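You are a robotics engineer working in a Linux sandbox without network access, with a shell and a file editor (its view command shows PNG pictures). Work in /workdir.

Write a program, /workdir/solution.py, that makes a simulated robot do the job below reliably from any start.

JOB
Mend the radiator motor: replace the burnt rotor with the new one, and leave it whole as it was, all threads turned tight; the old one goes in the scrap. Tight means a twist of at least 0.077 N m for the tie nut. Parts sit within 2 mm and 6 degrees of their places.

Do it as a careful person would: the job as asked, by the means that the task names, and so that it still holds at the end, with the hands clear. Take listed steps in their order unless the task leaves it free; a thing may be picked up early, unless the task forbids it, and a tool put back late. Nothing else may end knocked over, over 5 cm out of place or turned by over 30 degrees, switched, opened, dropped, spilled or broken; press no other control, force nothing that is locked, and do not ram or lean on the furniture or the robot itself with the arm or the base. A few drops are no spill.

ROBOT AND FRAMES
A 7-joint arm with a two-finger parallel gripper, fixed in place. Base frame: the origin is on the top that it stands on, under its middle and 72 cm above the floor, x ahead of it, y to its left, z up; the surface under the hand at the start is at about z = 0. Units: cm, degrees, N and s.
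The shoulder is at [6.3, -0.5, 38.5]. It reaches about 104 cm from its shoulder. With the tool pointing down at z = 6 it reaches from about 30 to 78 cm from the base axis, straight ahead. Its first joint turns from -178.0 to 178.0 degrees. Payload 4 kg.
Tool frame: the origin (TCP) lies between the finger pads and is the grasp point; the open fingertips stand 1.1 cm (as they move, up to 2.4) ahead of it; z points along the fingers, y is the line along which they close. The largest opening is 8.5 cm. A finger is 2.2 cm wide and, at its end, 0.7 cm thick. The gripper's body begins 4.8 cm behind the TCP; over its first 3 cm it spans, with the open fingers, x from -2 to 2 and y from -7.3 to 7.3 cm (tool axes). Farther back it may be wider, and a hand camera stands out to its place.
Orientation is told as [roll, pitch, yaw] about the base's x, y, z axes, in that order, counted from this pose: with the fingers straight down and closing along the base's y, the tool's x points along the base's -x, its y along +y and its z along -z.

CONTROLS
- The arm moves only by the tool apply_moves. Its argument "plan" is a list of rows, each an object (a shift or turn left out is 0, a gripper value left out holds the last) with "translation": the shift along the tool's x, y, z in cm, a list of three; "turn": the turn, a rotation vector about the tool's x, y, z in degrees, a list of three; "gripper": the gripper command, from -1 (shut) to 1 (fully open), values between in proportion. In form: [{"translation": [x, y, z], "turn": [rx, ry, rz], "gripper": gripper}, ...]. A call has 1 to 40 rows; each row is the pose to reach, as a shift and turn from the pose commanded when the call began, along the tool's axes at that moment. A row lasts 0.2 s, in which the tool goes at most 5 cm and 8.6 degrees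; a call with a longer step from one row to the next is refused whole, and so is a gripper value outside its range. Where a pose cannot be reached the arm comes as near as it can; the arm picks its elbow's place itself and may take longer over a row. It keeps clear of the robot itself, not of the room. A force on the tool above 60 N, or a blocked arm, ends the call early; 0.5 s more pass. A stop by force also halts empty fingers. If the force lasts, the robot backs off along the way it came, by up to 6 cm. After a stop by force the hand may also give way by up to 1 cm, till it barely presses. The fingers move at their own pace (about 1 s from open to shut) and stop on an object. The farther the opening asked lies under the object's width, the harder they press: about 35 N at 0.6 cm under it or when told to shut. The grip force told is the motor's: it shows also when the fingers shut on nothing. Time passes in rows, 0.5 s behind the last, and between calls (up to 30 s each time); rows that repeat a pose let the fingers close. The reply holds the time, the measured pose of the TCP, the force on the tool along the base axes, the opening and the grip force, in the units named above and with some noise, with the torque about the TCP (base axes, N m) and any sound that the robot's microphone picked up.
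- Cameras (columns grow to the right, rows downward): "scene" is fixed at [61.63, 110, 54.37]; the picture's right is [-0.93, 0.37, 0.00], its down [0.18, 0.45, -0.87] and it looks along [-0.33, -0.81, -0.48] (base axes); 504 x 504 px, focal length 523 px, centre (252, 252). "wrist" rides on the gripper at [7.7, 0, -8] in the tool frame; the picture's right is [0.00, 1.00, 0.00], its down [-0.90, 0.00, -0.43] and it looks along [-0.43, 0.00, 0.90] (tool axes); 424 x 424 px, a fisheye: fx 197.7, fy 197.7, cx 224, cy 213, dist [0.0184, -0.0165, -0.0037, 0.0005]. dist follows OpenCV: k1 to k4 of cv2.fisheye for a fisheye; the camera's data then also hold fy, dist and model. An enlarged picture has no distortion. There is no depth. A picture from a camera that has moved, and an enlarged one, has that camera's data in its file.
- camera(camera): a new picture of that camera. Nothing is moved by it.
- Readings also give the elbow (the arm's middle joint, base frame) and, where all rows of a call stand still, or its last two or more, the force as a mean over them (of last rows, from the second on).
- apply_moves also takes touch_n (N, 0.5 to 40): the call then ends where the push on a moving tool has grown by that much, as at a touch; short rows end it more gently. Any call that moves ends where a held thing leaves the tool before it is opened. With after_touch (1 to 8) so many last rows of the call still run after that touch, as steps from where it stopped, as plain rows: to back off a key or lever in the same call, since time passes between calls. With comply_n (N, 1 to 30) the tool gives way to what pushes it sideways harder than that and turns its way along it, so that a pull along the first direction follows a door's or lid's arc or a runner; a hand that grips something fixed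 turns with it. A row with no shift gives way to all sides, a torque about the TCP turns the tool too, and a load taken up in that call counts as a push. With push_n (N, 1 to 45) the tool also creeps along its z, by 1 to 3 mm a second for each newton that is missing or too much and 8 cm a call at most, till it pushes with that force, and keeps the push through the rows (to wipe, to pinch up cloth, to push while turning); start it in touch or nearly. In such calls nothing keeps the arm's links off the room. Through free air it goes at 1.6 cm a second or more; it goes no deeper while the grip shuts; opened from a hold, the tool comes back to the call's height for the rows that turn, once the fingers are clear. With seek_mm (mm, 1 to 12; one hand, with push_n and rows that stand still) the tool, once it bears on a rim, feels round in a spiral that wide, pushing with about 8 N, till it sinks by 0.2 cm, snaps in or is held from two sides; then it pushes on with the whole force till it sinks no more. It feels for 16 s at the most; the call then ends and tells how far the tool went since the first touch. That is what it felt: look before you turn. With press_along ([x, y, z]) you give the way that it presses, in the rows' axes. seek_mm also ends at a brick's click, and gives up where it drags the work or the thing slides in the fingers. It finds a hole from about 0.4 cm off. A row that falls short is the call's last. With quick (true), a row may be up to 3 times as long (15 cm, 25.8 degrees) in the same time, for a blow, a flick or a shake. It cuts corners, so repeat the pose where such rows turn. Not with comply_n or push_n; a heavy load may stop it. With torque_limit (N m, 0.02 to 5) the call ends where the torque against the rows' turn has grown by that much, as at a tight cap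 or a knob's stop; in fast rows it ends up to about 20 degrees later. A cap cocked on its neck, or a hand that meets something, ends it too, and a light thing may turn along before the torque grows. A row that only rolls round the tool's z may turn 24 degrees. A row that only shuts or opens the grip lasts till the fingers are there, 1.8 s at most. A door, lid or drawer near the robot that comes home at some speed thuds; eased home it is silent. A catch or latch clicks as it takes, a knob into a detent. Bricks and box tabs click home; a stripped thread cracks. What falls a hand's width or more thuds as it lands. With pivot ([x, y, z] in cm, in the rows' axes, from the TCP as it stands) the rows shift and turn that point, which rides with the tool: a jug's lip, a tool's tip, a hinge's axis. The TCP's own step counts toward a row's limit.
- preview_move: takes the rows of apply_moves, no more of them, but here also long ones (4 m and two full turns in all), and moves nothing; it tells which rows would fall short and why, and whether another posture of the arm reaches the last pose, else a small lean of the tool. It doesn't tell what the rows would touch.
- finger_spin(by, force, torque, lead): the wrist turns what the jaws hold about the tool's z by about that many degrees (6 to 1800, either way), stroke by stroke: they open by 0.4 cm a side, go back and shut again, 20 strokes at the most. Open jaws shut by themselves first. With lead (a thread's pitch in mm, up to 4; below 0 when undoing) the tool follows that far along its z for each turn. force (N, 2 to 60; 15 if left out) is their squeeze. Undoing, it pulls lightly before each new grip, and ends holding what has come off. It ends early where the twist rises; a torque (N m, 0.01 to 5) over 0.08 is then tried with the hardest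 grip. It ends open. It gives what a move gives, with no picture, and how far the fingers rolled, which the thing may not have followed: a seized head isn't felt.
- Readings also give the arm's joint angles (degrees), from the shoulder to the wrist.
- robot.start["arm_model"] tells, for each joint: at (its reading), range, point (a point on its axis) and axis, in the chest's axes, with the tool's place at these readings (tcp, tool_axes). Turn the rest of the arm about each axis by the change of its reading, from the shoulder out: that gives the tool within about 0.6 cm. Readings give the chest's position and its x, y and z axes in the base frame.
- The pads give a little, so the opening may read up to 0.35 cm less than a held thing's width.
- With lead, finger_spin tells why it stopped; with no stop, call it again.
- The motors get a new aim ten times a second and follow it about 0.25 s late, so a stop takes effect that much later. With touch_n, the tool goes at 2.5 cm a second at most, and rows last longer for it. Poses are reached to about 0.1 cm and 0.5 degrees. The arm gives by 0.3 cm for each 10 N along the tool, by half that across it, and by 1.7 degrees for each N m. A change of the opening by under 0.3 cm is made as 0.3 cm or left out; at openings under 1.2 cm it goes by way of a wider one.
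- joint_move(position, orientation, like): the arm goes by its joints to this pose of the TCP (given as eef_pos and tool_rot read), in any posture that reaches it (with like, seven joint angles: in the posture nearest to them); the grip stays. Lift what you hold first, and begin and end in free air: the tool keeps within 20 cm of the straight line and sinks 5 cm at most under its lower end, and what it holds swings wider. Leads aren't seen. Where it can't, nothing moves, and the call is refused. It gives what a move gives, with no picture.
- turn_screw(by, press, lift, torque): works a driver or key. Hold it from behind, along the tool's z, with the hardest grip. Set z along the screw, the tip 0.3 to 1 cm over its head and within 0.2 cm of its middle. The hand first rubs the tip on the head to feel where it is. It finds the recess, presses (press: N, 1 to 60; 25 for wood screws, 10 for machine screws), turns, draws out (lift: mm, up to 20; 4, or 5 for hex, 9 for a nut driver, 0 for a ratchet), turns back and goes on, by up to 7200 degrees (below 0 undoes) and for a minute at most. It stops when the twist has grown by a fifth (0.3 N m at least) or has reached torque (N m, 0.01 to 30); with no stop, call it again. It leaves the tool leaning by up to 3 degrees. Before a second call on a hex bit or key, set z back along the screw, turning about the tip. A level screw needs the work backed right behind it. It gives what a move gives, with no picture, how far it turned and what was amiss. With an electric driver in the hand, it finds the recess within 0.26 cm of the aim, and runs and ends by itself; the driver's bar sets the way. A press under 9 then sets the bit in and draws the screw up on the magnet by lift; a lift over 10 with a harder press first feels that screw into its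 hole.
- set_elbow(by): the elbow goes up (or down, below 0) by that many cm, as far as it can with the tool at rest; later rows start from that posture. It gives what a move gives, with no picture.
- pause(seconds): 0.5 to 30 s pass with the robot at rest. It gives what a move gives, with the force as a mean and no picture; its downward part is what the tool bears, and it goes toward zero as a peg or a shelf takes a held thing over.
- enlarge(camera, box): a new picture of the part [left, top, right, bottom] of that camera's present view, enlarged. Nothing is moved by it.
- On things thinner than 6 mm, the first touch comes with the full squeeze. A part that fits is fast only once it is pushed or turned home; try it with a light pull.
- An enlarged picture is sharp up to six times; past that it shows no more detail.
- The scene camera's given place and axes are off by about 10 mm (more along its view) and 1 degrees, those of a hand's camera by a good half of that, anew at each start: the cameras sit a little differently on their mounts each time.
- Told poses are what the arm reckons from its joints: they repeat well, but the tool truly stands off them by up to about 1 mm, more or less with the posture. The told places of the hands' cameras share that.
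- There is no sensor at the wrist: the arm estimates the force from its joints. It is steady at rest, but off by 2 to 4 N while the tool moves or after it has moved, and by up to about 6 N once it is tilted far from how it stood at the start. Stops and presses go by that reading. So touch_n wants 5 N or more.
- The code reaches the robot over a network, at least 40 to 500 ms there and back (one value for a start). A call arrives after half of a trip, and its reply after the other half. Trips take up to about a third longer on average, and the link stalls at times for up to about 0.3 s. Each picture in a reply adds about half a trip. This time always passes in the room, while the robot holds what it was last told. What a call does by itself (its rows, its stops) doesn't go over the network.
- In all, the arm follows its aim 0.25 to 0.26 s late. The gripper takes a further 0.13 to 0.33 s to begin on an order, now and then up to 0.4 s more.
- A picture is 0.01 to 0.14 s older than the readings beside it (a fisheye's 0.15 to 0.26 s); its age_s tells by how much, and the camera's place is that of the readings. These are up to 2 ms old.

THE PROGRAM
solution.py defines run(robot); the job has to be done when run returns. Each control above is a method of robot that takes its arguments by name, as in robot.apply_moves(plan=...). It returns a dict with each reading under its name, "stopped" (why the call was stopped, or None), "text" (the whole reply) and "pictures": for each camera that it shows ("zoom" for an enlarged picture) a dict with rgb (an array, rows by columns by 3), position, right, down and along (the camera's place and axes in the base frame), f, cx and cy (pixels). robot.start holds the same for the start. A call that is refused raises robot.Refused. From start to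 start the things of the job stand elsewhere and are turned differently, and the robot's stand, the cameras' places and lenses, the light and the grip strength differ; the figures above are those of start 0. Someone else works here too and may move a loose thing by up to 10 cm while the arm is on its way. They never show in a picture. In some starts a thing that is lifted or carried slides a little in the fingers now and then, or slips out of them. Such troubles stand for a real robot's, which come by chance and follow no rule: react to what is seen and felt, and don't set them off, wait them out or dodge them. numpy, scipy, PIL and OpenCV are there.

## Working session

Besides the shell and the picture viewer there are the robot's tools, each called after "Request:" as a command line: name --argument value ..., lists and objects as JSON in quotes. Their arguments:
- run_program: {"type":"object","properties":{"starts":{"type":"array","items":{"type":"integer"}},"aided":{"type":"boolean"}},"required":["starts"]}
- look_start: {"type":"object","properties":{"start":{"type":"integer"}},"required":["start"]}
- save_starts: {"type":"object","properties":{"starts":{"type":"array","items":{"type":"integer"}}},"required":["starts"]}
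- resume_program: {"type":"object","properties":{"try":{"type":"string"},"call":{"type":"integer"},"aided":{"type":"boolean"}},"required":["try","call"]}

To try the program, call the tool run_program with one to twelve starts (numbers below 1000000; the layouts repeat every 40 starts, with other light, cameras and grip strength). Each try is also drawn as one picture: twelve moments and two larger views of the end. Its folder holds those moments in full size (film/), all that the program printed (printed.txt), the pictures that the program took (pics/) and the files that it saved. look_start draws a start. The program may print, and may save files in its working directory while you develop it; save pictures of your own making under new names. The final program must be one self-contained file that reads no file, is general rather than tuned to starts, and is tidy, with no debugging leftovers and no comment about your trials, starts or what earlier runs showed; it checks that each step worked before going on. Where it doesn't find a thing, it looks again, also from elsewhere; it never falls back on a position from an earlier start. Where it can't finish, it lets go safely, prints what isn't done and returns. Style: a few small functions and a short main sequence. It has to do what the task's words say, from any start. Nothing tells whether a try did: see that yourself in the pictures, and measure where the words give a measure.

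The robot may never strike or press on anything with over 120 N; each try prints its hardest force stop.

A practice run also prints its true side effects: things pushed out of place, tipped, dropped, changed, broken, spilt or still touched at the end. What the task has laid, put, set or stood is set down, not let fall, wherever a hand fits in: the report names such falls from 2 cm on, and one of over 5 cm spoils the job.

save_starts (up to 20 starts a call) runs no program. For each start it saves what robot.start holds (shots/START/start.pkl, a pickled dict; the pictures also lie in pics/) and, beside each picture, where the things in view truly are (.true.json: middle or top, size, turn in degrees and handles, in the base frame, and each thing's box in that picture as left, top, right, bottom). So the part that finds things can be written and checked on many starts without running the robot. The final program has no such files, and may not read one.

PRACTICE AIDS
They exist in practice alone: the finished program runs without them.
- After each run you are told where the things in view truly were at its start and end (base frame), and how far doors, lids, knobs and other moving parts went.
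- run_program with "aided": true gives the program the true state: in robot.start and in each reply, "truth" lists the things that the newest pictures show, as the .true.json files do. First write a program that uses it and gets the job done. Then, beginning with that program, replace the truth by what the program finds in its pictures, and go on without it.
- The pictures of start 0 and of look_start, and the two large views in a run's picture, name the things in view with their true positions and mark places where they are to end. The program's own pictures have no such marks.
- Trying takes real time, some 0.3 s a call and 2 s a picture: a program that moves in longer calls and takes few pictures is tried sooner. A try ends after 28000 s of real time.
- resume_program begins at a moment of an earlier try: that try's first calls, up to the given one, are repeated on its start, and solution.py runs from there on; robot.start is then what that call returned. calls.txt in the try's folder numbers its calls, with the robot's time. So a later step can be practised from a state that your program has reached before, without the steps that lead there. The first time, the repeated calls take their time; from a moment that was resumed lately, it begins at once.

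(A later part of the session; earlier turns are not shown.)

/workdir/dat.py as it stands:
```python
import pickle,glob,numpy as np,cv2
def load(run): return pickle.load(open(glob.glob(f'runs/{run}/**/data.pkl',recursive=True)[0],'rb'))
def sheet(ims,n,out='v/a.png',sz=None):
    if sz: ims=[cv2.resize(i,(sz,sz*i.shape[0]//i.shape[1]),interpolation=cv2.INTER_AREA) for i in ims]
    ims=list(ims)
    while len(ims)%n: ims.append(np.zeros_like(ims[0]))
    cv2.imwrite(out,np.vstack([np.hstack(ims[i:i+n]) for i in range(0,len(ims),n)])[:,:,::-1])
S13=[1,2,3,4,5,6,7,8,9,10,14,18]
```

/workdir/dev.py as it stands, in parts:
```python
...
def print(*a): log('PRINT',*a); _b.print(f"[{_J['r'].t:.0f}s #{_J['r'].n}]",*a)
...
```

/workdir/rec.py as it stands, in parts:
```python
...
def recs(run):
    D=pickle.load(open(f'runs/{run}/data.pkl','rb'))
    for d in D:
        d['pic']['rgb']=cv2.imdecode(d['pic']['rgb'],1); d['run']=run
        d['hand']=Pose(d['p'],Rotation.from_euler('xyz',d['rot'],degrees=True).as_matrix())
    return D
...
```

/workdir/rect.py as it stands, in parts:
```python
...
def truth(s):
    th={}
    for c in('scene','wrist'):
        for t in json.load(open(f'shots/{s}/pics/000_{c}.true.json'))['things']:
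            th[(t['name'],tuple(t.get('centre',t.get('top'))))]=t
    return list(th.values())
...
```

```bash
cd /workdir && cat dev.py rec.py lg.sh ed.py rect.py; ls; ls runs | tail -30; nproc; free -g
```

```text
# ================= development harness (not part of the final program) =================
import pickle as _pickle, time as _time, builtins as _b, traceback as _tb, sys as _sys
_LOG=open('log.txt','w'); _REC=[]; _J={}
def log(*a): _b.print(*a,file=_LOG,flush=True)
def print(*a): log('PRINT',*a); _b.print(f"[{_J['r'].t:.0f}s #{_J['r'].n}]",*a)
def _f(x,n=2): return '['+' '.join(f'{v:.{n}f}' for v in np.ravel(x))+']'
def _who():
    f=_sys._getframe(2); out=[]
    while f and len(out)<3:
        n=f.f_code.co_name
        if not n.startswith(('_','<')) and n not in('attempt','run','wrapped'): out.append(n)
        f=f.f_back
    return '<'.join(out)
def _rel(p):
    j=_J.get('job'); 
    if j is None or j.motor is None: return f'{_f(p.place)} y{p.yaw:.1f} t{p.tilt:.1f}'
    q=j.motor.inverse()@p; return f'm{_f(q.place)} y{q.yaw:.1f} t{q.tilt:.1f}'
class _Robot:
    def __init__(s,r): s.r=r; s.start=r.start; s.Refused=r.Refused; s.n=0; s.t=0; s.truth=r.start.get('truth'); s.last=r.start
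    def __getattr__(s,name):
        def _call(**kw):
            try: r=getattr(s.r,name)(**kw)
            except s.Refused as e: log('REFUSED',name,e,{k:v for k,v in kw.items() if k!='plan'}); raise
            s.n+=1
            if 'truth' in r: s.truth=r['truth']
            if 'eef_pos' in r:
                s.t=r['time']; s.last=r
            if name in('camera','enlarge'):
                pic=list(r['pictures'].values())[0]
                _REC.append(dict(n=s.n,who=_who(),pic={**pic,'rgb':cv2.imencode('.png',pic['rgb'])[1]},p=s.last['eef_pos'],rot=s.last['tool_rot'],w=s.last['grip_width'],truth=s.truth,mount=_J['job'].hand.mount.copy() if 'job' in _J else None,fits=[]))
            else:
                p=Pose(r['eef_pos'],Rotation.from_euler('xyz',r['tool_rot'],degrees=True).as_matrix())
                extra=[l for l in r['text'].split('\n') if not l.startswith(('joints allow','stopped')) and l.split(':')[0] not in('time','eef_pos','tool_rot','wrist_force','ft_torque','grip_width','gripper_force','joint angles','elbow','chest position','chest axes','mean force','stopped','joints allow')]
                st=(r['stopped'] or '').replace("the force on the tool changed by as much as was asked; the commanded pose now lies on the row's line, as far along as the tool got",'TOUCH')
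                log(f"#{s.n} {s.t:.0f}s {name[:6]} {_who()} {_rel(p)} F{_f(r['wrist_force'],0)} w{r['grip_width']} q{_f(np.array(r['joint angles'])[[2,6]],0)}",st,*[e[:160] for e in extra])
            return r
        return _call
def _truth(name):
    T=_J['r'].truth or []
    return [t for t in T if t['name']==name and 'centre' in t]
_NAMES={id(NUT):'tie nut',id(COVER):'end cover',id(SPACER):'white spacer',id(PLATE):'brush plate',id(ROTOR):'rotor',id(SHAFT):'rotor',id(STUD):'stud',id(TRAY):'scrap tray'}
def _cmp(outline,pose):
    n=_NAMES.get(id(outline),'?'); T=_truth(n) if n!='rotor' else _truth('new rotor')+_truth('burnt rotor')
    if not T or _J['job'].motor is None: return n
    h=T[0]['size'][2]/2; c=pose@(UP*h); t=min(T,key=lambda t:np.linalg.norm(c-t['centre']))
    return f"{n} err{_f((c-t['centre'])@_J['job'].motor.axes)} dyaw{wrap(pose.yaw-t['yaw'],60 if n=='tie nut' else 180):.1f} ttilt{t.get('tilt')}"
_match,_refine=match,refine
def match(view,outline,near,*a,**k):
    p,s=_match(view,outline,near,*a,**k); _REC[-1]['fits'].append(('match',_NAMES.get(id(outline)),near.place,near.axes,p.place,p.axes,s,a))
    log(f'   match #{_J["r"].n} {_who()} {_NAMES.get(id(outline))} score {s:.2f} {_rel(p)}'); return p,s
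def refine(view,outline,pose,slack,*a,**k):
    p,s=_refine(view,outline,pose,slack,*a,**k); _REC[-1]['fits'].append(('refine',_NAMES.get(id(outline)),pose.place,pose.axes,p.place,p.axes,s,slack))
    log(f'   refine share {s:.2f} {_rel(p)} {_cmp(outline,p)}'); return p,s
_mih=measure_in_hand
def measure_in_hand(job,part,*a,**k):
    h=part.held; r=_mih(job,part,*a,**k); g=part.held
    if g: log(f'   HELD {part.name} {_f(g.place)} moved {_f(g.place-h.place)} turned {_f(Rotation.from_matrix(g.axes@h.axes.T).as_rotvec(degrees=True),1)}')
    return r
_move=Hand.move
def _m(s,goal,*a,**k):
    r=_move(s,goal,*a,**k)
    if _J['job'].motor is not None and k.get('rest',3) and sum(x in _who() for x in('insert','lower')): log('      off',_f((s.pose.place-s.aim.place)@_J['job'].motor.axes))
    return r
Hand.move=_m
_Job=Job
def Job(robot):
    _J['job']=_Job(robot); return _J['job']
_attempt=attempt
def attempt(job,step,*a):
    log('=====',step.__name__,*[p.name for p in a],f'real {_time.time()-_J["t0"]:.0f}')
    r=_attempt(job,step,*a)
    if step.__name__=='find_motor': log('mount',_f(job.hand.mount),'motor',_f(job.motor.place),round(job.motor.yaw,2))
    _pickle.dump(_REC,open('data.pkl','wb'))
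    if _STOP==(step.__name__,*[p.name for p in a]): raise KeyboardInterrupt
    return r
_run=run
_STOP=None
def run(robot):
    _J['r']=_Robot(robot); _J['t0']=_time.time()
    try: _run(_J['r'])
    except KeyboardInterrupt: pass
    except Exception: log(_tb.format_exc()); _b.print(_tb.format_exc()[-600:])
    finally: _pickle.dump(_REC,open('data.pkl','wb')); log('real',_time.time()-_J['t0'])
import glob,pickle,json,time
for f in sorted(glob.glob('src/[a-z]_*.py')): exec(open(f).read())
from dat import sheet
np.set_printoptions(precision=3,suppress=True,linewidth=170)
OUT={'tie nut':NUT,'end cover':COVER,'white spacer':SPACER,'brush plate':PLATE,'rotor':ROTOR,'stud':STUD,'scrap tray':TRAY}
def recs(run):
    D=pickle.load(open(f'runs/{run}/data.pkl','rb'))
    for d in D:
        d['pic']['rgb']=cv2.imdecode(d['pic']['rgb'],1); d['run']=run
        d['hand']=Pose(d['p'],Rotation.from_euler('xyz',d['rot'],degrees=True).as_matrix())
    return D
def allrecs(pat): return [d for r in sorted(glob.glob('runs/'+pat)) for d in recs(r[5:])]
def view(d):
    v=View(d['pic'],d['mount'])
    for box in finger_boxes(d['w']): v.hide(d['hand']@list(product(*box)))
    return v
def draw(v,outline,pose,col=(255,0,255),im=None):
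    if im is None:
        im=v.picture['rgb'].copy(); e=v.usable^cv2.erode(v.usable,np.ones((3,3),np.uint8)); im[e>0]=(0,255,255)
    for u,w in np.clip(v.pixels(pose@outline[:,:3]),-999,999): cv2.circle(im,(int((u-.5)*16),int((w-.5)*16)),14,col,-1,cv2.LINE_AA,4)
    return im
def label(im,t):
    im=np.ascontiguousarray(im); cv2.putText(im,t,(3,14),0,0.5,(0,0,0),3); cv2.putText(im,t,(3,14),0,0.5,(255,255,0),1); return im
def shown(d):
    v=view(d); im=draw(v,NUT[:0],Pose([0,0,0])); t=f"{d['run'][9:]}#{d['n']} {d['who'].split('<')[1] if '<' in d['who'] else d['who']}"
    if d['fits']:
        f=d['fits'][-1]; o=OUT.get(f[1]); t+=' '+' '.join(f'{g[6]:.2f}' for g in d['fits'][-2:])
        if o is not None: im=draw(v,o,Pose(f[4],f[5]),im=im)
    return label(im,t)
def tru(d,name,near=None):
    T=[t for t in d['truth'] if t['name']==name and 'centre' in t]
    if not T: return None
    return T[0] if near is None else min(T,key=lambda t:np.linalg.norm(np.array(t['centre'])-near))
# lg.sh run from to [width] : compact log
awk "/$2/,/$3/" runs/$1/log.txt | sed -e "s/ *joints allow.*//" -e 's/apply_ move<//' -e 's/apply_ //' -e 's/measure<//' | grep -v "${5:-^#[0-9]* [0-9]*s \(rise\|grip<hover\|joint_\|fly\|settle\)}" | cut -c1-${4:-130}
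def sub(f,a,b):
    s=open(f).read(); assert a in s,(f,a); open(f,'w').write(s.replace(a,b))
def cut(f,a,b,new=''):
    s=open(f).read(); i=s.index(a); j=s.index(b,i); open(f,'w').write(s[:i]+new+s[j:])
import pickle,json,numpy as np,cv2
from lib0 import project
def truth(s):
    th={}
    for c in('scene','wrist'):
        for t in json.load(open(f'shots/{s}/pics/000_{c}.true.json'))['things']:
            th[(t['name'],tuple(t.get('centre',t.get('top'))))]=t
    return list(th.values())
def start(s): return pickle.load(open(f'shots/{s}/start.pkl','rb'))
if __name__=='__main__':
  ims=[]
  for s in [0,1,3,4,5,8,9,10,11,24,31,37]:
    d=start(s); T=truth(s); cv=[t for t in T if t['name']=='end cover'][0]
    y=np.radians(cv['yaw']); U=np.array([np.cos(y),np.sin(y),0]); V=np.array([-U[1],U[0],0]); O=np.array(cv['centre'])*[1,1,0]
    uu,vv=np.meshgrid(np.arange(-60,60,0.2),np.arange(50,-30,-0.2))
    X=O+uu.reshape(-1,1)*U+vv.reshape(-1,1)*V
    pic=d['pictures']['wrist']; m=project(pic,X).reshape(*uu.shape,2).astype(np.float32)
    im=cv2.remap(pic['rgb'],m[...,0],m[...,1],cv2.INTER_LINEAR)[:,:,::-1].copy()
    for k in range(0,600,50):
        for j in range(0,400,50): cv2.circle(im,(k,j),1,(0,255,255),-1)
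    b=np.array([6,0,0])-O; cv2.circle(im,(int((b@U+60)*5),int((50-b@V)*5)),8,(255,0,255),2)
    for r in (26,72): cv2.circle(im,(int((b@U+60)*5),int((50-b@V)*5)),r*5,(255,0,255),1)
    cv2.putText(im,str(s),(5,20),0,0.7,(0,255,255),2); ims.append(im)
  cv2.imwrite('v/a.png',np.vstack([np.hstack(ims[i:i+3]) for i in range(0,12,3)]))
build.sh
dat.py
dev.py
e1.py
e10.py
e2.py
e3.py
e4.py
e5.py
e6.py
e7.py
e8.py
e9.py
ed.py
lay.py
lg.sh
lib0.py
m0.npy
mont.py
mounts13.pkl
pics
pr.sh
rec.py
rect.py
runs
shots
solution.py
src
src_old
start0
t1.py
t10.py
t2.py
t3.py
t4.py
t5.py
t6.py
t7.py
t8.py
t9.py
v
vis.py
013_start1
013_start10
013_start14
013_start18
013_start2
013_start3
013_start4
013_start5
013_start6
013_start7
013_start8
013_start9
014_start0
014_start6
015_start0
015_start2
015_start3
015_start7
016_start0
016_start11
016_start12
016_start15
016_start2
016_start21
016_start26
016_start31
016_start37
016_start4
016_start7
016_start9
2
               total        used        free      shared  buff/cache   available
Mem:               3           0           3           0           0           3
Swap:              0           0           0
```

View /workdir/start0/pics/000_scene.png

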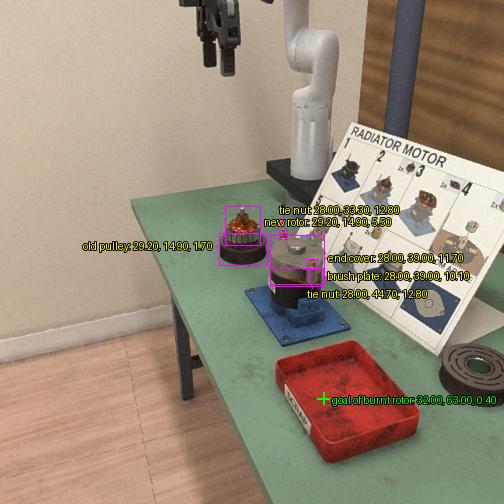

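```bash
cd /workdir && ls runs/016_start4 runs/016_start4/film; cat runs/016_start4/printed.txt; sh lg.sh 016_start4 "===== park first" "===== park spacer" 170
```

```text
runs/016_start4:
calls.txt
data.pkl
film
film.png
log.txt
pics
printed.txt
solution.py

runs/016_start4/film:
00_0s.png
01_29s.png
02_46s.png
03_214s.png
04_281s.png
05_480s.png
06_615s.png
07_765s.png
08_894s.png
09_1102s.png
10_1324s.png
11_1670s.png
[683s #170] park: the spacer is not where it was set down
[1669s #509] The motor is mended.
===== park first tie nut real 27
   match #34 hover<locate tie nut score 0.87 m[5.73 0.00 12.30] y-0.0 t0.0
   refine share 0.98 m[5.72 -0.01 12.35] y0.1 t0.0 tie nut err[0.14 -0.13 0.05] dyaw0.0 ttilt0
#35 49s grip<straddle<unscrew m[5.67 2.48 19.29] y89.9 t0.1 F[0 0 -0] w2.85 q[-2 75] 
#36 50s straddle<unscrew m[5.76 -0.03 16.54] y89.9 t0.1 F[0 -0 0] w2.85 q[-2 72] 
#37 52s straddle<unscrew m[5.72 -0.02 15.00] y89.9 t0.1 F[0 -0 -0] w2.85 q[-2 71] 
#38 126s finger spin_nut<unscrew<pick m[5.67 0.10 15.30] y-130.1 t0.3 F[0 -1 0] w1.95 q[-59 161]  fingers rolled: -860.0 strokes: 6
   match #43 hover<locate tie nut score 0.89 m[5.70 -0.01 12.62] y21.1 t0.0
   refine share 1.00 m[5.71 0.01 12.57] y19.5 t0.0 tie nut err[0.12 -0.11 -0.03] dyaw-0.5 ttilt0
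#44 136s grip<straddle<unscrew m[5.71 2.48 19.65] y90.2 t0.3 F[-1 -2 -1] w2.85 q[-4 75] 
#45 138s straddle<unscrew m[5.71 0.01 16.75] y109.4 t0.1 F[0 0 -1] w2.85 q[-7 86] 
#46 140s straddle<unscrew m[5.68 0.01 15.26] y109.4 t0.1 F[-0 -0 0] w2.85 q[-7 86] 
#47 214s finger spin_nut<unscrew<pick m[5.67 0.12 15.65] y-130.9 t0.3 F[1 -2 1] w1.93 q[-59 161]  fingers rolled: -840.0 strokes: 6
   match #52 hover<locate tie nut score 0.84 m[5.72 -0.04 12.97] y19.5 t0.0
   refine share 0.95 m[5.72 0.00 12.81] y18.5 t0.0 tie nut err[0.14 -0.11 0.01] dyaw-0.5 ttilt0
#53 223s grip<straddle<unscrew m[4.88 2.40 19.93] y109.5 t0.1 F[-0 -1 -1] w2.85 q[-3 94] 
#54 225s straddle<unscrew m[5.66 -0.00 17.01] y108.4 t0.1 F[-1 -0 0] w2.85 q[-3 90] 
#55 227s straddle<unscrew m[5.70 -0.00 15.52] y108.4 t0.1 F[0 -0 -1] w2.85 q[-3 89] 
#56 267s finger spin_nut<unscrew<pick m[5.62 0.04 16.22] y-131.7 t0.4 F[0 0 0] w1.2 q[-53 165] it has come off its thread and is still held fingers rolled: -480.0 strokes
#57 268s pick<park m[5.61 0.01 17.00] y-131.7 t0.4 F[-0 -1 -0] w1.2 q[-54 166] 
   match #61 measure_in_hand<measure_in_hand tie nut score 0.67 m[-16.02 -11.21 4.98] y-137.0 t0.2
   refine share 0.80 m[-16.02 -11.21 4.97] y-135.6 t0.1 tie nut err[0.10 -0.08 -0.03] dyaw-0.6 ttilt0
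   HELD first tie nut [-0.04 -0.05 -2.69] moved [-0.04 -0.05 -0.01] turned [0.1 0.2 -0.6]
#62 285s park m[-15.96 -11.19 5.19] y-45.0 t0.2 F[-0 -0 -0] w1.2 q[1 -65] 
#63 286s lower<park m[-15.98 -11.19 3.51] y-45.0 t0.2 F[0 -1 -0] w1.2 q[1 -65] 
#64 289s lower<park m[-15.98 -11.20 2.71] y-45.0 t0.2 F[-1 -2 5] w1.2 q[1 -65] 
      off [-0.05 -0.01 0.32]
#65 291s grip<let_go<park m[-15.97 -11.20 2.70] y-45.0 t0.2 F[-0 -1 1] w2.85 q[1 -65] 
#66 292s let_go<park m[-15.91 -11.14 4.25] y-45.0 t0.2 F[0 0 -0] w2.85 q[1 -64] 
   match #71 hover<park tie nut score 0.84 m[-16.01 -11.17 0.00] y-135.6 t0.0
   refine share 0.95 m[-16.01 -11.19 0.00] y-135.5 t0.0 tie nut err[0.11 -0.05 0.00] dyaw-0.5 ttilt0
===== park second tie nut real 218
   match #79 hover<locate tie nut score 0.84 m[-5.70 0.00 12.30] y-0.0 t0.0
   refine share 0.95 m[-5.69 -0.02 12.33] y0.1 t0.0 tie nut err[0.04 -0.14 0.03] dyaw0.1 ttilt0
#80 315s grip<straddle<unscrew m[-5.70 2.47 19.30] y89.8 t0.2 F[-0 1 -2] w2.85 q[-2 79] 
#81 317s straddle<unscrew m[-5.63 -0.04 16.54] y89.8 t0.2 F[0 -1 -0] w2.85 q[-2 76] 
#82 319s straddle<unscrew m[-5.71 -0.04 15.04] y89.8 t0.2 F[0 -0 0] w2.85 q[-2 76] 
#83 392s finger spin_nut<unscrew<pick m[-5.78 0.06 15.30] y-149.9 t0.1 F[1 -0 0] w1.93 q[-51 160]  fingers rolled: -840.0 strokes: 6
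   match #88 hover<locate tie nut score 0.88 m[-5.69 -0.05 12.62] y0.1 t0.0
   refine share 0.94 m[-5.69 -0.02 12.55] y-0.3 t0.0 tie nut err[0.04 -0.13 -0.05] dyaw-0.3 ttilt0
#89 402s grip<straddle<unscrew m[-5.72 2.47 19.68] y90.2 t0.2 F[0 0 0] w2.85 q[-1 80] 
#90 404s straddle<unscrew m[-5.66 0.01 16.72] y89.7 t0.2 F[0 -0 -0] w2.85 q[-1 77] 
#91 406s straddle<unscrew m[-5.69 -0.00 15.21] y89.7 t0.2 F[0 0 1] w2.85 q[-1 76] 
#92 480s finger spin_nut<unscrew<pick m[-5.73 0.10 15.44] y-150.6 t0.4 F[0 0 -0] w1.93 q[-51 160]  fingers rolled: -840.0 strokes: 6
   match #97 hover<locate tie nut score 0.85 m[-5.66 0.01 12.76] y-0.3 t0.0
   refine share 0.97 m[-5.68 0.00 12.78] y-1.0 t0.0 tie nut err[0.05 -0.11 -0.02] dyaw-0.0 ttilt0
#98 490s grip<straddle<unscrew m[-5.72 2.50 19.79] y89.6 t0.2 F[-0 -0 -1] w2.85 q[-2 78] 
#99 492s straddle<unscrew m[-5.67 0.03 16.98] y89.1 t0.1 F[-1 -0 -1] w2.85 q[-2 75] 
#100 494s straddle<unscrew m[-5.66 0.01 15.48] y89.1 t0.1 F[-1 0 1] w2.85 q[-2 75] 
#101 550s finger spin_nut<unscrew<pick m[-5.70 0.07 16.26] y-151.2 t0.2 F[0 -1 -2] w1.2 q[-49 160] it has come off its thread and is still held fingers rolled: -660.0 str
#102 551s pick<park m[-5.76 0.13 17.02] y-151.2 t0.3 F[1 0 1] w1.2 q[-50 161] 
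   match #106 measure_in_hand<measure_in_hand tie nut score 0.55 m[-12.39 12.69 4.98] y-93.9 t0.1
   refine share 0.80 m[-12.34 12.69 4.90] y-90.4 t0.1 tie nut err[0.05 -0.15 0.00] dyaw-0.5 ttilt0
   HELD second tie nut [0.03 -0.07 -2.76] moved [0.03 -0.07 -0.08] turned [-0.1 0.1 -0.6]
#107 564s park m[-12.49 12.83 5.26] y0.1 t0.1 F[-0 -0 0] w1.2 q[-0 1] 
#108 566s lower<park m[-12.41 12.87 3.56] y0.1 t0.1 F[0 -0 -1] w1.2 q[-0 1] 
#109 568s lower<park m[-12.47 12.86 2.75] y0.1 t0.1 F[0 -0 -0] w1.2 q[-0 1] stopped in row 10: TOUCH
      off [-0.04 -0.00 0.00]
#110 570s grip<let_go<park m[-12.47 12.86 2.75] y0.1 t0.1 F[1 0 -1] w2.85 q[-0 1] 
#111 571s let_go<park m[-12.47 12.85 4.62] y0.1 t0.1 F[0 0 -0] w2.85 q[-0 1] 
   match #116 hover<park tie nut score 0.77 m[-12.44 12.80 0.00] y-90.4 t0.0
   refine share 0.99 m[-12.45 12.79 0.00] y-90.1 t0.0 tie nut err[0.01 -0.12 0.00] dyaw-0.1 ttilt0
===== park end cover real 411
   match #124 hover<locate end cover score 0.81 m[0.00 0.00 9.60] y-0.0 t0.0
   refine share 0.97 m[0.02 0.02 9.56] y-0.1 t0.0 end cover err[0.09 -0.10 -0.04] dyaw-0.1 ttilt0
#125 592s grip<straddle<pick m[-0.00 2.52 19.79] y89.8 t0.1 F[0 -0 -0] w4.6 q[-2 77] 
#126 593s straddle<pick m[0.06 0.01 16.93] y89.8 t0.1 F[1 -0 -1] w4.6 q[-2 74] 
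#127 596s straddle<pick m[-0.03 0.05 14.87] y89.8 t0.1 F[-1 -1 0] w4.6 q[-2 74] 
#128 597s grip<pick<park m[-0.04 0.04 14.88] y89.8 t0.1 F[-1 -1 1] w3.0 q[-2 74] 
#129 600s pick<park m[0.06 0.02 19.61] y89.8 t0.1 F[-1 -1 -2] w3.0 q[-2 74] 
   match #133 measure_in_hand<measure_in_hand end cover score 0.69 m[11.78 12.62 4.98] y-179.7 t0.0
   refine share 0.79 m[11.77 12.65 5.08] y-179.7 t0.4 end cover err[0.05 -0.14 0.08] dyaw0.3 ttilt0
   HELD end cover [0.13 0.02 -5.22] moved [0.15 0.09 0.09] turned [-0.1 0.4 -0.0]
#134 613s park m[11.51 12.93 7.71] y-89.8 t0.5 F[-0 0 -1] w3.0 q[0 -84] 
#135 615s lower<park m[11.55 12.97 6.02] y-89.8 t0.6 F[-1 -1 -2] w3.0 q[0 -84] 
#136 617s lower<park m[11.59 12.96 5.34] y-89.8 t0.4 F[-1 -1 0] w3.0 q[0 -84] stopped in row 8: TOUCH
      off [0.03 -0.00 0.00]
#137 618s grip<let_go<park m[11.59 12.96 5.34] y-89.8 t0.4 F[-1 -1 -1] w4.65 q[0 -84] 
#138 620s let_go<park m[11.59 12.96 7.79] y-89.8 t0.4 F[-1 1 0] w4.65 q[0 -83] 
   match #143 hover<park end cover score 0.92 m[11.63 12.81 0.00] y-179.7 t0.0
   refine share 1.00 m[11.62 12.77 0.00] y-179.6 t0.0 end cover err[0.03 -0.15 0.00] dyaw0.3 ttilt0
===== park spacer real 445
```

```bash
cd /workdir && for s in 0 12 31 37; do echo "--- $s"; cat runs/016_start$s/printed.txt | head -5; grep -n -B5 -A3 "left the tool" runs/016_start$s/log.txt | cut -c1-210 | head -14; done; grep -n -B4 -A2 "PRINT.*left the fingers" runs/016_start31/log.txt | cut -c1-200 | head -20
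```

```text
--- 0
[572s #129] park: the end cover has left the fingers
[1264s #460] screw_on: the second tie nut does not go home
[1313s #503] screw_on: the second tie nut does not go home
[1362s #546] screw_on: the second tie nut does not go home
[1412s #589] screw_on: the second tie nut does not go home
153-   refine share 0.96 m[0.00 0.02 9.58] y-0.1 t0.0 end cover err[-0.03 -0.06 -0.02] dyaw0.1 ttilt0
154-#125 564s apply_ grip<straddle<pick m[-0.01 2.51 19.84] y89.9 t0.2 F[0 -0 -1] w4.6 q[-0 -63] 
155-#126 566s apply_ move<straddle<pick m[-0.03 0.00 17.00] y89.9 t0.2 F[0 -0 -1] w4.6 q[-0 -60] 
156-#127 568s apply_ move<straddle<pick m[0.02 -0.02 14.88] y89.9 t0.2 F[0 -0 -0] w4.6 q[-0 -60] 
157-#128 570s apply_ grip<pick<park m[0.02 -0.02 14.89] y89.9 t0.2 F[0 -0 -0] w3.0 q[-0 -60] 
158:#129 572s apply_ move<pick<park m[0.05 -0.01 19.43] y89.9 t0.2 F[-1 -0 -3] w0.0 q[-0 -60] stopped in row 10: the held thing left the tool; the commanded pose is now the measured one
159-PRINT park: the end cover has left the fingers
160-#130 573s apply_ grip m[0.04 -0.01 19.43] y89.9 t0.2 F[-1 -1 -2] w0.99 q[-0 -60] 
161-#131 574s apply_ move<rise<fly m[0.04 0.01 19.95] y89.9 t0.2 F[-0 0 -3] w0.99 q[-0 -60] 
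--- 12
[664s #161] park: the spacer has left the fingers
[696s #178] park: the arm did not reach its goal (stopped in row 6: the force on the tool passed its limit at 68 N (the readings are from after the stop); the commanded pose is now the measured one)
[737s #195] park: the arm did not reach its goal (stopped in row 6: the force on the tool passed its limit at 69 N (the readings are from after the stop); the commanded pose is now the measured one)
[778s #212] park: the arm did not reach its goal (stopped in row 6: the force on the tool passed its limit at 101 N (the readings are from after the stop); the commanded pose is now the measured one)
[778s #212] Not done: park
192-#158 659s joint_ fly<park m[15.23 -14.82 20.16] y90.0 t0.1 F[0 -1 0] w1.79 q[-2 37] 
193-#159 661s apply_ move<fly<park m[15.18 -14.84 7.71] y89.9 t0.1 F[1 -2 1] w1.79 q[-0 38] 
194-   match #160 measure<measure_in_hand<measure_in_hand white spacer score 0.54 m[15.22 -14.83 5.04] y-0.1 t0.0
195-   refine share 0.76 m[15.21 -14.79 4.98] y-0.1 t0.5 white spacer err[0.00 0.16 -0.12] dyaw-0.2 ttilt0
196-   HELD spacer [0.06 -0.04 -2.73] moved [0.04 -0.01 -0.06] turned [-0.2 0.5 -0.0]
197:#161 664s apply_ move<park m[15.16 -14.91 5.21] y89.9 t0.5 F[-1 -0 2] w0.0 q[-0 37] stopped in row 3: the held thing left the tool; the commanded pose is now the measured one
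198-PRINT park: the spacer has left the fingers
199-#162 665s apply_ grip m[15.17 -14.89 5.21] y89.9 t0.5 F[-1 -0 2] w0.99 q[-0 37] 
200-#163 667s apply_ move<rise<fly m[15.19 -14.88 19.96] y89.9 t0.4 F[-1 -1 -1] w0.99 q[-2 37] 
--- 31
[299s #59] park: the first tie nut has left the fingers
[331s #79] park: the fingers met something on their way to the first tie nut
[352s #91] park: the fingers met something on their way to the first tie nut
[372s #103] park: the fingers met something on their way to the first tie nut
[372s #103] Not done: park
71-#54 258s apply_ move<straddle<unscrew m[5.67 -0.02 17.02] y108.5 t0.1 F[-1 -1 -2] w2.81 q[1 -47] 
72-#55 260s apply_ move<straddle<unscrew m[5.70 -0.06 15.54] y108.5 t0.1 F[-1 -1 -0] w2.81 q[1 -47] 
73-#56 288s finger spin_nut<unscrew<pick m[5.64 -0.18 16.20] y-11.5 t0.2 F[-1 -2 -1] w1.19 q[-49 164] it has come off its thread and is still held fingers rolled: -420.0 strokes: 3
74-#57 289s apply_ move<pick<park m[5.62 -0.16 17.01] y-11.6 t0.2 F[-1 -2 -2] w1.19 q[-49 165] 
75-#58 290s apply_ move<rise<fly m[5.59 -0.12 20.18] y-11.5 t0.2 F[-0 -1 -1] w1.19 q[-50 166] 
76:#59 299s joint_ fly<park m[0.17 -8.96 18.80] y143.0 t0.0 F[-1 -3 -1] w0.0 q[-10 -9] the held thing left the tool; the commanded pose is now the measured one heard: thud
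77-PRINT park: the first tie nut has left the fingers
78-#60 301s apply_ grip m[0.17 -8.95 18.78] y143.0 t0.0 F[-1 -2 -1] w0.99 q[-10 -9] 
79-#61 302s apply_ move<rise<fly m[0.15 -8.90 19.85] y143.0 t0.0 F[-0 -3 -0] w0.99 q[-10 -9] 
--- 37
[624s #132] park: the end cover has left the fingers
[650s #145] park: the fingers did not close on the end cover
[674s #158] park: the fingers did not close on the end cover
[698s #171] park: the fingers did not close on the end cover
[698s #171] Not done: park
156-#127 614s apply_ move<straddle<pick m[0.03 -0.04 14.85] y90.0 t0.2 F[-0 1 1] w4.65 q[0 -64] 
157-#128 616s apply_ grip<pick<park m[0.04 -0.04 14.88] y90.0 t0.2 F[0 2 1] w3.0 q[0 -64] 
158-#129 619s apply_ move<pick<park m[-0.06 -0.10 19.67] y90.0 t0.2 F[-2 -1 -3] w3.0 q[0 -64] 
159-#130 620s apply_ move<rise<fly m[-0.00 -0.03 22.76] y90.1 t0.2 F[-1 1 -2] w3.0 q[0 -64] 
160-#131 623s joint_ fly<park m[-15.97 -11.18 22.83] y90.0 t0.2 F[-0 -0 -2] w3.0 q[1 -44] 
161:#132 624s apply_ move<fly<park m[-15.96 -11.23 10.26] y90.0 t0.1 F[-0 2 2] w0.0 q[1 -43] stopped in row 6: the held thing left the tool; the commanded pose is now the measured one
162-PRINT park: the end cover has left the fingers
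163-#133 626s apply_ grip m[-15.96 -11.23 10.26] y90.1 t0.2 F[-0 1 2] w1.0 q[1 -43] 
164-#134 628s apply_ move<rise<fly m[-15.97 -11.19 19.91] y90.1 t0.2 F[-2 -0 -0] w1.0 q[2 -43] 
--
170-   match #141 measure<hover<locate end cover score 0.35 m[0.07 -0.04 9.56] y-0.1 t0.0
171-   refine share 0.42 m[-0.00 -0.02 9.31] y-0.2 t0.0 end cover err[13.36 11.09 9.31] dyaw-1.4 ttilt0
172-#142 643s apply_ grip<straddle<pick m[-0.03 2.45 19.70] y90.1 t0.2 F[0 -0 0] w4.55 q[0 -67] 
173-#143 645s apply_ move<straddle<pick m[-0.01 -0.01 16.74] y90.1 t0.2 F[-1 2 2] w4.55 q[0 -64] 
73-#56 288s finger spin_nut<unscrew<pick m[5.64 -0.18 16.20] y-11.5 t0.2 F[-1 -2 -1] w1.19 q[-49 164] it has come off its thread and is still held fingers rolled: -420.0 strokes: 3
74-#57 289s apply_ move<pick<park m[5.62 -0.16 17.01] y-11.6 t0.2 F[-1 -2 -2] w1.19 q[-49 165] 
75-#58 290s apply_ move<rise<fly m[5.59 -0.12 20.18] y-11.5 t0.2 F[-0 -1 -1] w1.19 q[-50 166] 
76-#59 299s joint_ fly<park m[0.17 -8.96 18.80] y143.0 t0.0 F[-1 -3 -1] w0.0 q[-10 -9] the held thing left the tool; the commanded pose is now the measured one heard: thud
77:PRINT park: the first tie nut has left the fingers
78-#60 301s apply_ grip m[0.17 -8.95 18.78] y143.0 t0.0 F[-1 -2 -1] w0.99 q[-10 -9] 
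79-#61 302s apply_ move<rise<fly m[0.15 -8.90 19.85] y143.0 t0.0 F[-0 -3 -0] w0.99 q[-10 -9] 
```

```bash
cd /workdir && ls pics v | head -40; cat dat.py; python -c "
from rect import *
for t in truth(0): print(t)"
```

```text
pics:

v:
a.png
b.png
m0.png
m1.png
import pickle,glob,numpy as np,cv2
def load(run): return pickle.load(open(glob.glob(f'runs/{run}/**/data.pkl',recursive=True)[0],'rb'))
def sheet(ims,n,out='v/a.png',sz=None):
    if sz: ims=[cv2.resize(i,(sz,sz*i.shape[0]//i.shape[1]),interpolation=cv2.INTER_AREA) for i in ims]
    ims=list(ims)
    while len(ims)%n: ims.append(np.zeros_like(ims[0]))
    cv2.imwrite(out,np.vstack([np.hstack(ims[i:i+n]) for i in range(0,len(ims),n)])[:,:,::-1])
S13=[1,2,3,4,5,6,7,8,9,10,14,18]
{'name': 'new rotor', 'centre': [29.2, 14.9, 5.5], 'size': [7.6, 7.6, 11.0], 'yaw': 69.0, 'tilt': 0, 'foot_top_z': [0.0, 11.0], 'box': [151, 106, 189, 144]}
{'name': 'brush plate', 'centre': [28.0, 39.0, 10.1], 'size': [13.3, 9.2, 1.6], 'yaw': 90.0, 'tilt': 0, 'foot_top_z': [9.3, 10.9], 'box': [251, 99, 274, 132]}
{'name': 'end cover', 'centre': [28.0, 39.0, 11.7], 'size': [13.3, 9.2, 4.2], 'yaw': 90.0, 'tilt': 0, 'foot_top_z': [9.6, 13.8], 'box': [251, 92, 322, 146]}
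{'name': 'tie nut', 'centre': [28.0, 33.3, 12.8], 'size': [1.2, 1.4, 1.0], 'yaw': 90.0, 'tilt': 0, 'foot_top_z': [12.3, 13.3], 'box': [255, 113, 264, 121]}
{'name': 'tie nut', 'centre': [28.0, 44.7, 12.8], 'size': [1.2, 1.4, 1.0], 'yaw': 90.0, 'tilt': 0, 'foot_top_z': [12.3, 13.3], 'box': [312, 118, 321, 127]}
{'name': 'scrap', 'top': [32.0, 63.0, 0.4], 'size': [16.4, 13.4], 'yaw': 90.0}
{'name': 'old pulley', 'centre': [29.2, 14.9, 1.7], 'size': [10.4, 10.4, 3.3], 'yaw': 69.0, 'tilt': 0, 'foot_top_z': [0.0, 3.3], 'box': [149, 102, 197, 148]}
```

```bash
cd /workdir && cat > t11.py <<'E'
from rec import *
ims=[]
for r in ['016_start0','016_start4','016_start7','016_start9','016_start15','016_start21']:
    D=recs(r)
    a=[d for d in D if 'hover' in d['who'] or any(f[1]=='tie nut' for f in d['fits'])]
    n=[d for d in D if d['fits'] and d['fits'][-1][1]=='tie nut' and d['fits'][-1][4][2]<1][0]
    s=[d for d in D if d['fits'] and d['fits'][-1][1]=='white spacer' and d['fits'][-1][4][2]<1][0]
    c=[d for d in D if d['fits'] and d['fits'][0][1]=='end cover'][0]
    ims+=[n['pic']['rgb'],s['pic']['rgb'],c['pic']['rgb']]
sheet(ims,6,sz=260)
E
python t11.py
```

```text
(no output)
```

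View /workdir/v/a.png

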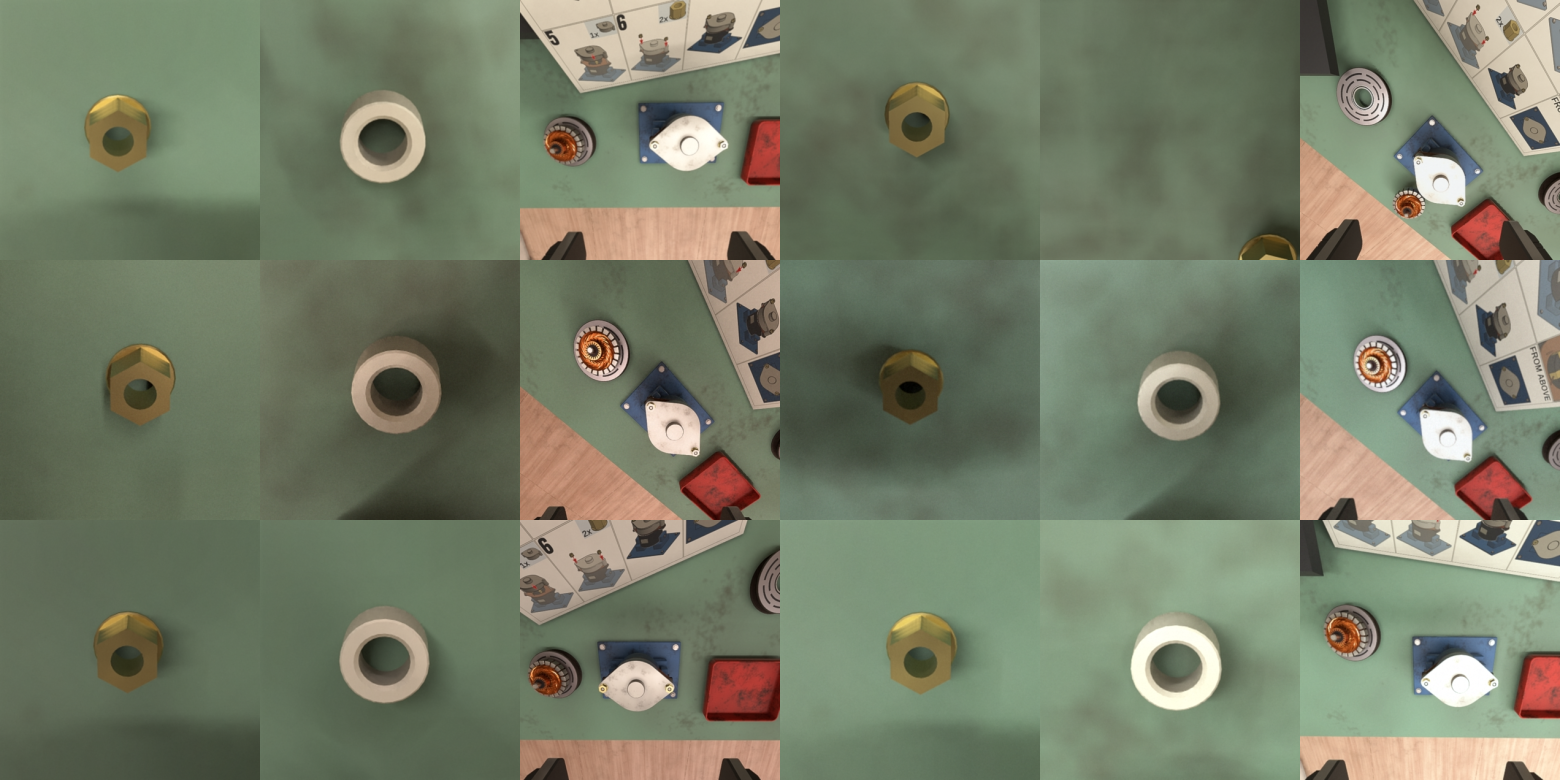

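```bash
cd /workdir && for s in 0 4 7 9 15 21 26; do echo "--- $s"; awk '/===== fit new/,0' runs/016_start$s/log.txt | grep -A1 "measure_seat" | grep refine | awk '{print $3,$4,$5}' | head -11 | tr '\n' '|'; echo; grep -c "lower<insert" runs/016_start$s/log.txt; done; sh lg.sh 016_start7 "===== fit new" "===== screw_on second" 150 | grep -v "match\|straddle\|let_go"
```

```text
--- 0
0.95 m[5.68 -0.01|0.91 m[-5.68 -0.01|0.70 m[5.64 0.01|0.90 m[-5.87 0.09|0.96 m[-0.03 -0.04|0.70 m[5.68 0.00|0.72 m[-5.66 0.00|0.66 m[5.70 0.01|0.41 m[-5.63 -0.24|0.41 m[-5.59 -0.25|0.51 m[-5.67 -0.24|
57
--- 4
0.76 m[5.67 -0.02|0.90 m[-5.67 -0.02|0.66 m[5.67 -0.02|0.71 m[-5.69 -0.01|0.99 m[-0.04 -0.01|0.72 m[5.67 -0.02|0.86 m[-5.69 -0.03|0.72 m[5.66 0.00|0.75 m[-5.67 0.00|0.70 m[5.67 -0.01|0.89 m[-5.69 0.01|
18
--- 7
0.95 m[5.67 0.01|0.91 m[-5.70 0.00|0.65 m[5.65 -0.02|0.88 m[-5.80 0.04|0.95 m[-0.02 -0.01|0.70 m[5.67 -0.01|0.74 m[-5.70 -0.01|0.66 m[5.69 -0.01|0.42 m[-5.76 -0.26|0.49 m[-5.67 -0.29|0.65 m[-5.69 -0.02|
16
--- 9
0.93 m[5.68 -0.02|0.89 m[-5.70 -0.02|0.69 m[5.69 0.01|0.70 m[-5.69 0.00|0.99 m[-0.07 -0.03|0.79 m[5.70 0.01|0.74 m[-5.69 0.01|0.40 m[5.67 -0.29|0.66 m[5.71 0.00|0.44 m[-5.75 -0.30|0.44 m[-5.76 -0.30|
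19
--- 15
0.91 m[5.64 -0.03|0.96 m[-5.69 -0.05|0.86 m[5.92 0.10|0.82 m[-5.87 0.12|0.96 m[-0.00 -0.02|0.74 m[5.70 0.00|0.80 m[-5.68 0.01|0.60 m[5.72 -0.03|0.39 m[-5.69 -0.24|0.31 m[-5.69 -0.24|0.64 m[-5.68 0.01|
16
--- 21
0.94 m[5.68 -0.00|0.80 m[-5.69 -0.01|0.74 m[5.64 0.00|0.64 m[-5.69 -0.00|0.93 m[0.03 0.00|0.79 m[5.68 -0.03|0.70 m[-5.68 -0.04|0.65 m[5.67 -0.06|0.53 m[-5.71 -0.27|0.44 m[-5.69 -0.28|0.68 m[-5.72 -0.03|
16
--- 26
0.95 m[5.70 -0.01|0.95 m[-5.66 -0.02|0.72 m[5.68 -0.04|0.71 m[-5.67 -0.05|1.00 m[0.03 -0.04|0.81 m[5.70 -0.01|0.71 m[-5.67 -0.01|0.40 m[5.77 -0.31|0.39 m[5.79 -0.29|0.39 m[5.77 -0.26|0.40 m[5.79 -0.29|
93
===== fit new rotor real 501
   refine share 0.83 m[-18.25 -0.79 0.00] y-45.1 t0.0 rotor err[0.06 0.13 0.00] dyaw-50.0 ttilt0
#237 774s grip<pick<fit m[-18.22 -0.79 10.21] y164.7 t0.1 F[-2 -0 1] w2.68 q[-0 -8] 
#238 777s pick<fit m[-18.21 -0.79 14.23] y164.7 t0.1 F[-1 1 -5] w2.68 q[-0 -8] 
      off [-0.03 0.00 0.01]
   refine share 0.95 m[5.67 0.01 -0.00] y-0.0 t0.0 stud
   refine share 0.91 m[-5.70 0.00 -0.00] y-0.0 t0.0 stud
   refine share 0.59 m[-0.06 5.18 14.80] y0.3 t0.6 rotor err[0.05 0.15 -0.00] dyaw70.4 ttilt1
   HELD new rotor [0.16 0.04 -10.23] moved [0.15 0.05 -0.02] turned [0.7 -0.2 -0.0]
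#245 786s insert<fit m[-0.02 -0.08 25.04] y90.0 t0.6 F[-1 -0 -4] w2.68 q[2 -84] 
#246 789s insert<fit m[-0.10 -0.13 15.88] y89.9 t0.5 F[-1 0 -3] w2.68 q[1 -85] 
      off [-0.02 0.01 -0.05]
#247 792s lower<insert m[-0.10 -0.12 12.62] y89.9 t0.5 F[-0 0 -3] w2.68 q[1 -84] 
#248 794s lower<insert m[-0.09 -0.13 11.79] y89.9 t0.5 F[-0 1 -1] w2.68 q[1 -84] stopped in row 9: TOUCH
      off [-0.01 0.00 0.00]
   refine share 0.95 m[-0.03 -0.03 1.55] y-0.0 t0.0 rotor err[0.04 0.07 -0.05] dyaw70.1 ttilt0
===== fit brush plate real 528
   refine share 0.97 m[2.03 -12.43 0.00] y-0.1 t0.0 brush plate err[-0.01 0.12 -0.00] dyaw0.0 ttilt0
#267 821s grip<pick<fit m[2.02 -12.41 2.66] y89.8 t0.1 F[-2 0 1] w5.41 q[0 -72] 
#268 823s pick<fit m[1.99 -12.45 6.68] y89.8 t0.1 F[-2 -0 -0] w5.41 q[1 -72] 
      off [-0.00 0.03 -0.00]
   refine share 0.65 m[5.65 -0.02 -0.01] y-0.0 t0.0 stud
   refine share 0.88 m[-5.80 0.04 -0.25] y-0.0 t0.0 stud
   refine share 0.86 m[0.01 4.98 14.75] y0.1 t0.2 brush plate err[0.01 0.06 -0.05] dyaw0.1 ttilt0
   HELD brush plate [-0.06 -0.02 -2.70] moved [-0.05 -0.01 -0.04] turned [0.2 0.1 0.1]
#275 829s insert<fit m[-0.15 0.04 17.46] y89.3 t0.1 F[-1 0 -0] w5.41 q[1 -85] 
#276 830s insert<fit m[-0.10 0.04 16.50] y89.3 t0.0 F[-1 0 -0] w5.41 q[1 -86] 
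      off [0.00 -0.02 -0.00]
#277 833s lower<insert m[-0.05 0.03 12.81] y89.4 t0.0 F[-2 -0 1] w5.41 q[1 -85] 
#278 836s lower<insert m[-0.05 0.02 11.90] y89.4 t0.1 F[-2 -1 2] w5.41 q[1 -85] stopped in row 11: TOUCH
      off [0.05 -0.04 0.00]
   refine share 0.95 m[0.00 0.05 9.21] y-0.5 t0.0 brush plate err[0.00 0.08 -0.09] dyaw-0.4 ttilt0
===== fit spacer real 556
   refine share 0.86 m[12.81 -12.43 0.00] y-45.1 t0.0 white spacer err[0.02 0.13 0.00] dyaw-0.0 ttilt0
#297 861s grip<pick<fit m[12.76 -12.40 2.71] y44.8 t0.1 F[-1 -0 1] w1.79 q[-0 -121] 
#298 864s pick<fit m[12.86 -12.42 6.74] y44.8 t0.1 F[-0 -0 -0] w1.79 q[0 -120] 
      off [-0.03 -0.01 -0.01]
   refine share 0.95 m[-0.02 -0.01 1.56] y-0.0 t0.0 rotor err[0.04 0.08 -0.04] dyaw70.1 ttilt0
   refine share 0.71 m[-0.03 5.09 14.68] y-0.1 t0.3 white spacer err[0.03 0.10 -0.12] dyaw0.0 ttilt0
   HELD spacer [0.10 -0.05 -2.83] moved [0.09 0.00 -0.12] turned [0.2 0.2 0.0]
#304 870s insert<fit m[-0.09 -0.13 17.55] y89.9 t0.3 F[-1 0 -0] w1.79 q[1 -84] 
#305 872s insert<fit m[-0.10 -0.17 15.96] y89.9 t0.2 F[-0 0 1] w1.79 q[1 -84] 
      off [-0.01 -0.05 0.03]
#306 874s lower<insert m[-0.08 -0.08 14.41] y89.9 t0.2 F[-1 0 1] w1.79 q[1 -84] 
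#307 876s lower<insert m[-0.06 -0.09 13.51] y89.9 t0.2 F[-2 -1 5] w1.79 q[1 -84] 
      off [0.02 0.03 0.18]
   refine share 0.89 m[-0.02 -0.02 10.75] y-0.0 t0.0 white spacer err[0.05 0.08 -0.05] dyaw0.1 ttilt0
===== fit end cover real 578
   refine share 1.00 m[-12.45 -12.36 0.00] y-0.1 t0.0 end cover err[0.00 0.10 -0.00] dyaw-0.0 ttilt0
#326 902s grip<pick<fit m[-12.47 -12.34 5.36] y89.9 t0.1 F[-1 0 1] w2.99 q[1 -64] 
#327 905s pick<fit m[-12.46 -12.43 9.31] y89.9 t0.1 F[-2 1 -1] w2.99 q[0 -66] 
      off [-0.01 0.01 0.01]
   refine share 0.70 m[5.67 -0.01 -0.00] y-0.0 t0.0 stud
   refine share 0.74 m[-5.70 -0.01 -0.00] y-0.0 t0.0 stud
   refine share 0.84 m[0.00 4.99 14.90] y-0.0 t0.3 end cover err[-0.00 0.08 0.10] dyaw0.0 ttilt0
   HELD end cover [-0.05 -0.03 -5.27] moved [-0.02 -0.01 0.09] turned [0.2 0.3 0.0]
#334 911s insert<fit m[-0.14 0.01 20.11] y89.9 t0.3 F[-2 0 -1] w2.99 q[-0 -85] 
#335 913s insert<fit m[-0.07 0.01 19.06] y89.9 t0.2 F[-1 -0 -1] w2.99 q[0 -85] 
      off [-0.02 -0.00 -0.01]
#336 915s lower<insert m[-0.05 -0.01 15.65] y89.9 t0.2 F[-0 -1 -1] w2.99 q[0 -85] 
#337 918s lower<insert m[-0.00 -0.02 14.89] y89.9 t0.2 F[-1 -0 0] w2.99 q[0 -85] stopped in row 9: TOUCH
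      off [0.05 -0.03 0.00]
   refine share 0.98 m[-0.01 -0.01 9.56] y-0.0 t0.0 end cover err[-0.01 0.16 -0.04] dyaw0.1 ttilt0
===== screw_on first tie nut real 604
   refine share 0.97 m[-12.41 12.79 0.00] y90.1 t0.0 tie nut err[0.01 0.08 -0.00] dyaw0.2 ttilt0
#355 944s grip<pick<screw_on m[-12.40 12.80 2.68] y-180.0 t0.1 F[-2 0 0] w1.2 q[-0 -15] 
#356 946s pick<screw_on m[-12.45 12.78 6.70] y-180.0 t0.0 F[-1 -0 -1] w1.2 q[-0 -15] 
      off [0.00 -0.01 -0.04]
   refine share 0.66 m[5.69 -0.01 -0.01] y-0.0 t0.0 stud
   refine share 0.80 m[5.75 5.13 14.72] y0.2 t0.3 tie nut err[0.01 0.14 -0.08] dyaw0.3 ttilt0
   HELD first tie nut [0.17 -0.05 -2.72] moved [0.15 -0.05 -0.04] turned [-0.0 -0.4 0.0]
#362 955s insert<screw_on m[5.64 -0.10 17.45] y89.8 t0.3 F[-2 1 1] w1.2 q[2 -85] 
#363 957s insert<screw_on m[5.61 -0.17 16.53] y89.8 t0.4 F[-2 2 2] w1.2 q[2 -85] 
      off [-0.03 -0.01 0.01]
#364 960s lower<insert m[5.68 -0.16 15.65] y89.8 t0.4 F[-3 -1 7] w1.2 q[0 -86] 
      off [0.04 0.00 0.28]
#365 1021s finger spin_nut<screw_on m[5.65 -0.09 15.43] y-20.1 t0.4 F[-2 -0 0] w1.92 q[38 -170]  fingers rolled: 830.0 strokes: 6
   refine share 0.98 m[5.71 -0.03 12.69] y10.1 t0.1 tie nut err[-0.02 0.08 -0.01] dyaw0.2 ttilt0
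#374 1097s finger spin_nut<screw_on m[5.66 -0.09 15.16] y-19.7 t0.4 F[-2 1 0] w1.92 q[38 -169]  fingers rolled: 840.0 strokes: 6
   refine share 0.95 m[5.69 -0.01 12.49] y10.4 t0.1 tie nut err[-0.04 0.09 -0.01] dyaw-0.5 ttilt0
#383 1165s finger spin_nut<screw_on m[5.67 -0.08 15.12] y171.9 t0.4 F[-1 -0 1] w1.92 q[-11 -12] the twist at the wrist rose to the torque asked for fi
   refine share 0.99 m[5.70 -0.00 12.31] y23.9 t0.1 tie nut err[-0.03 0.10 0.01] dyaw-0.0 ttilt0
#392 1202s finger spin_nut<screw_on m[5.65 -0.09 15.01] y109.4 t0.1 F[-1 1 0] w1.92 q[-0 -67] the twist at the wrist rose to the torque asked for fing
===== screw_on second tie nut real 781
```

```bash
cd /workdir && python -c "
import cv2,numpy as np,glob
from dat import sheet
ims=[cv2.imread(f)[:,:,::-1] for f in ['runs/016_start4/film/08_894s.png','runs/016_start31/film/11_372s.png','runs/016_start7/film/08_%s'%glob.glob('runs/016_start7/film/08_*')[0].split('08_')[-1]]]
print([i.shape for i in ims])
sheet(ims,3)
"; ls runs/016_start31/film
```

```text
00_0s.png
01_15s.png
02_30s.png
03_43s.png
04_54s.png
05_67s.png
06_150s.png
07_237s.png
08_288s.png
09_306s.png
10_342s.png
11_375s.png[ WARN:0@0.020] global loadsave.cpp:275 findDecoder imread_('runs/016_start31/film/11_372s.png'): can't open/read file: check file path/integrity
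Traceback (most recent call last):
  File "<string>", line 4, in <module>
    ims=[cv2.imread(f)[:,:,::-1] for f in ['runs/016_start4/film/08_894s.png','runs/016_start31/film/11_372s.png','runs/016_start7/film/08_%s'%glob.glob('runs/016_start7/film/08_*')[0].split('08_')[-1]]]
         ~~~~~~~~~~~~~^^^^^^^^^^
TypeError: 'NoneType' object is not subscriptable
```

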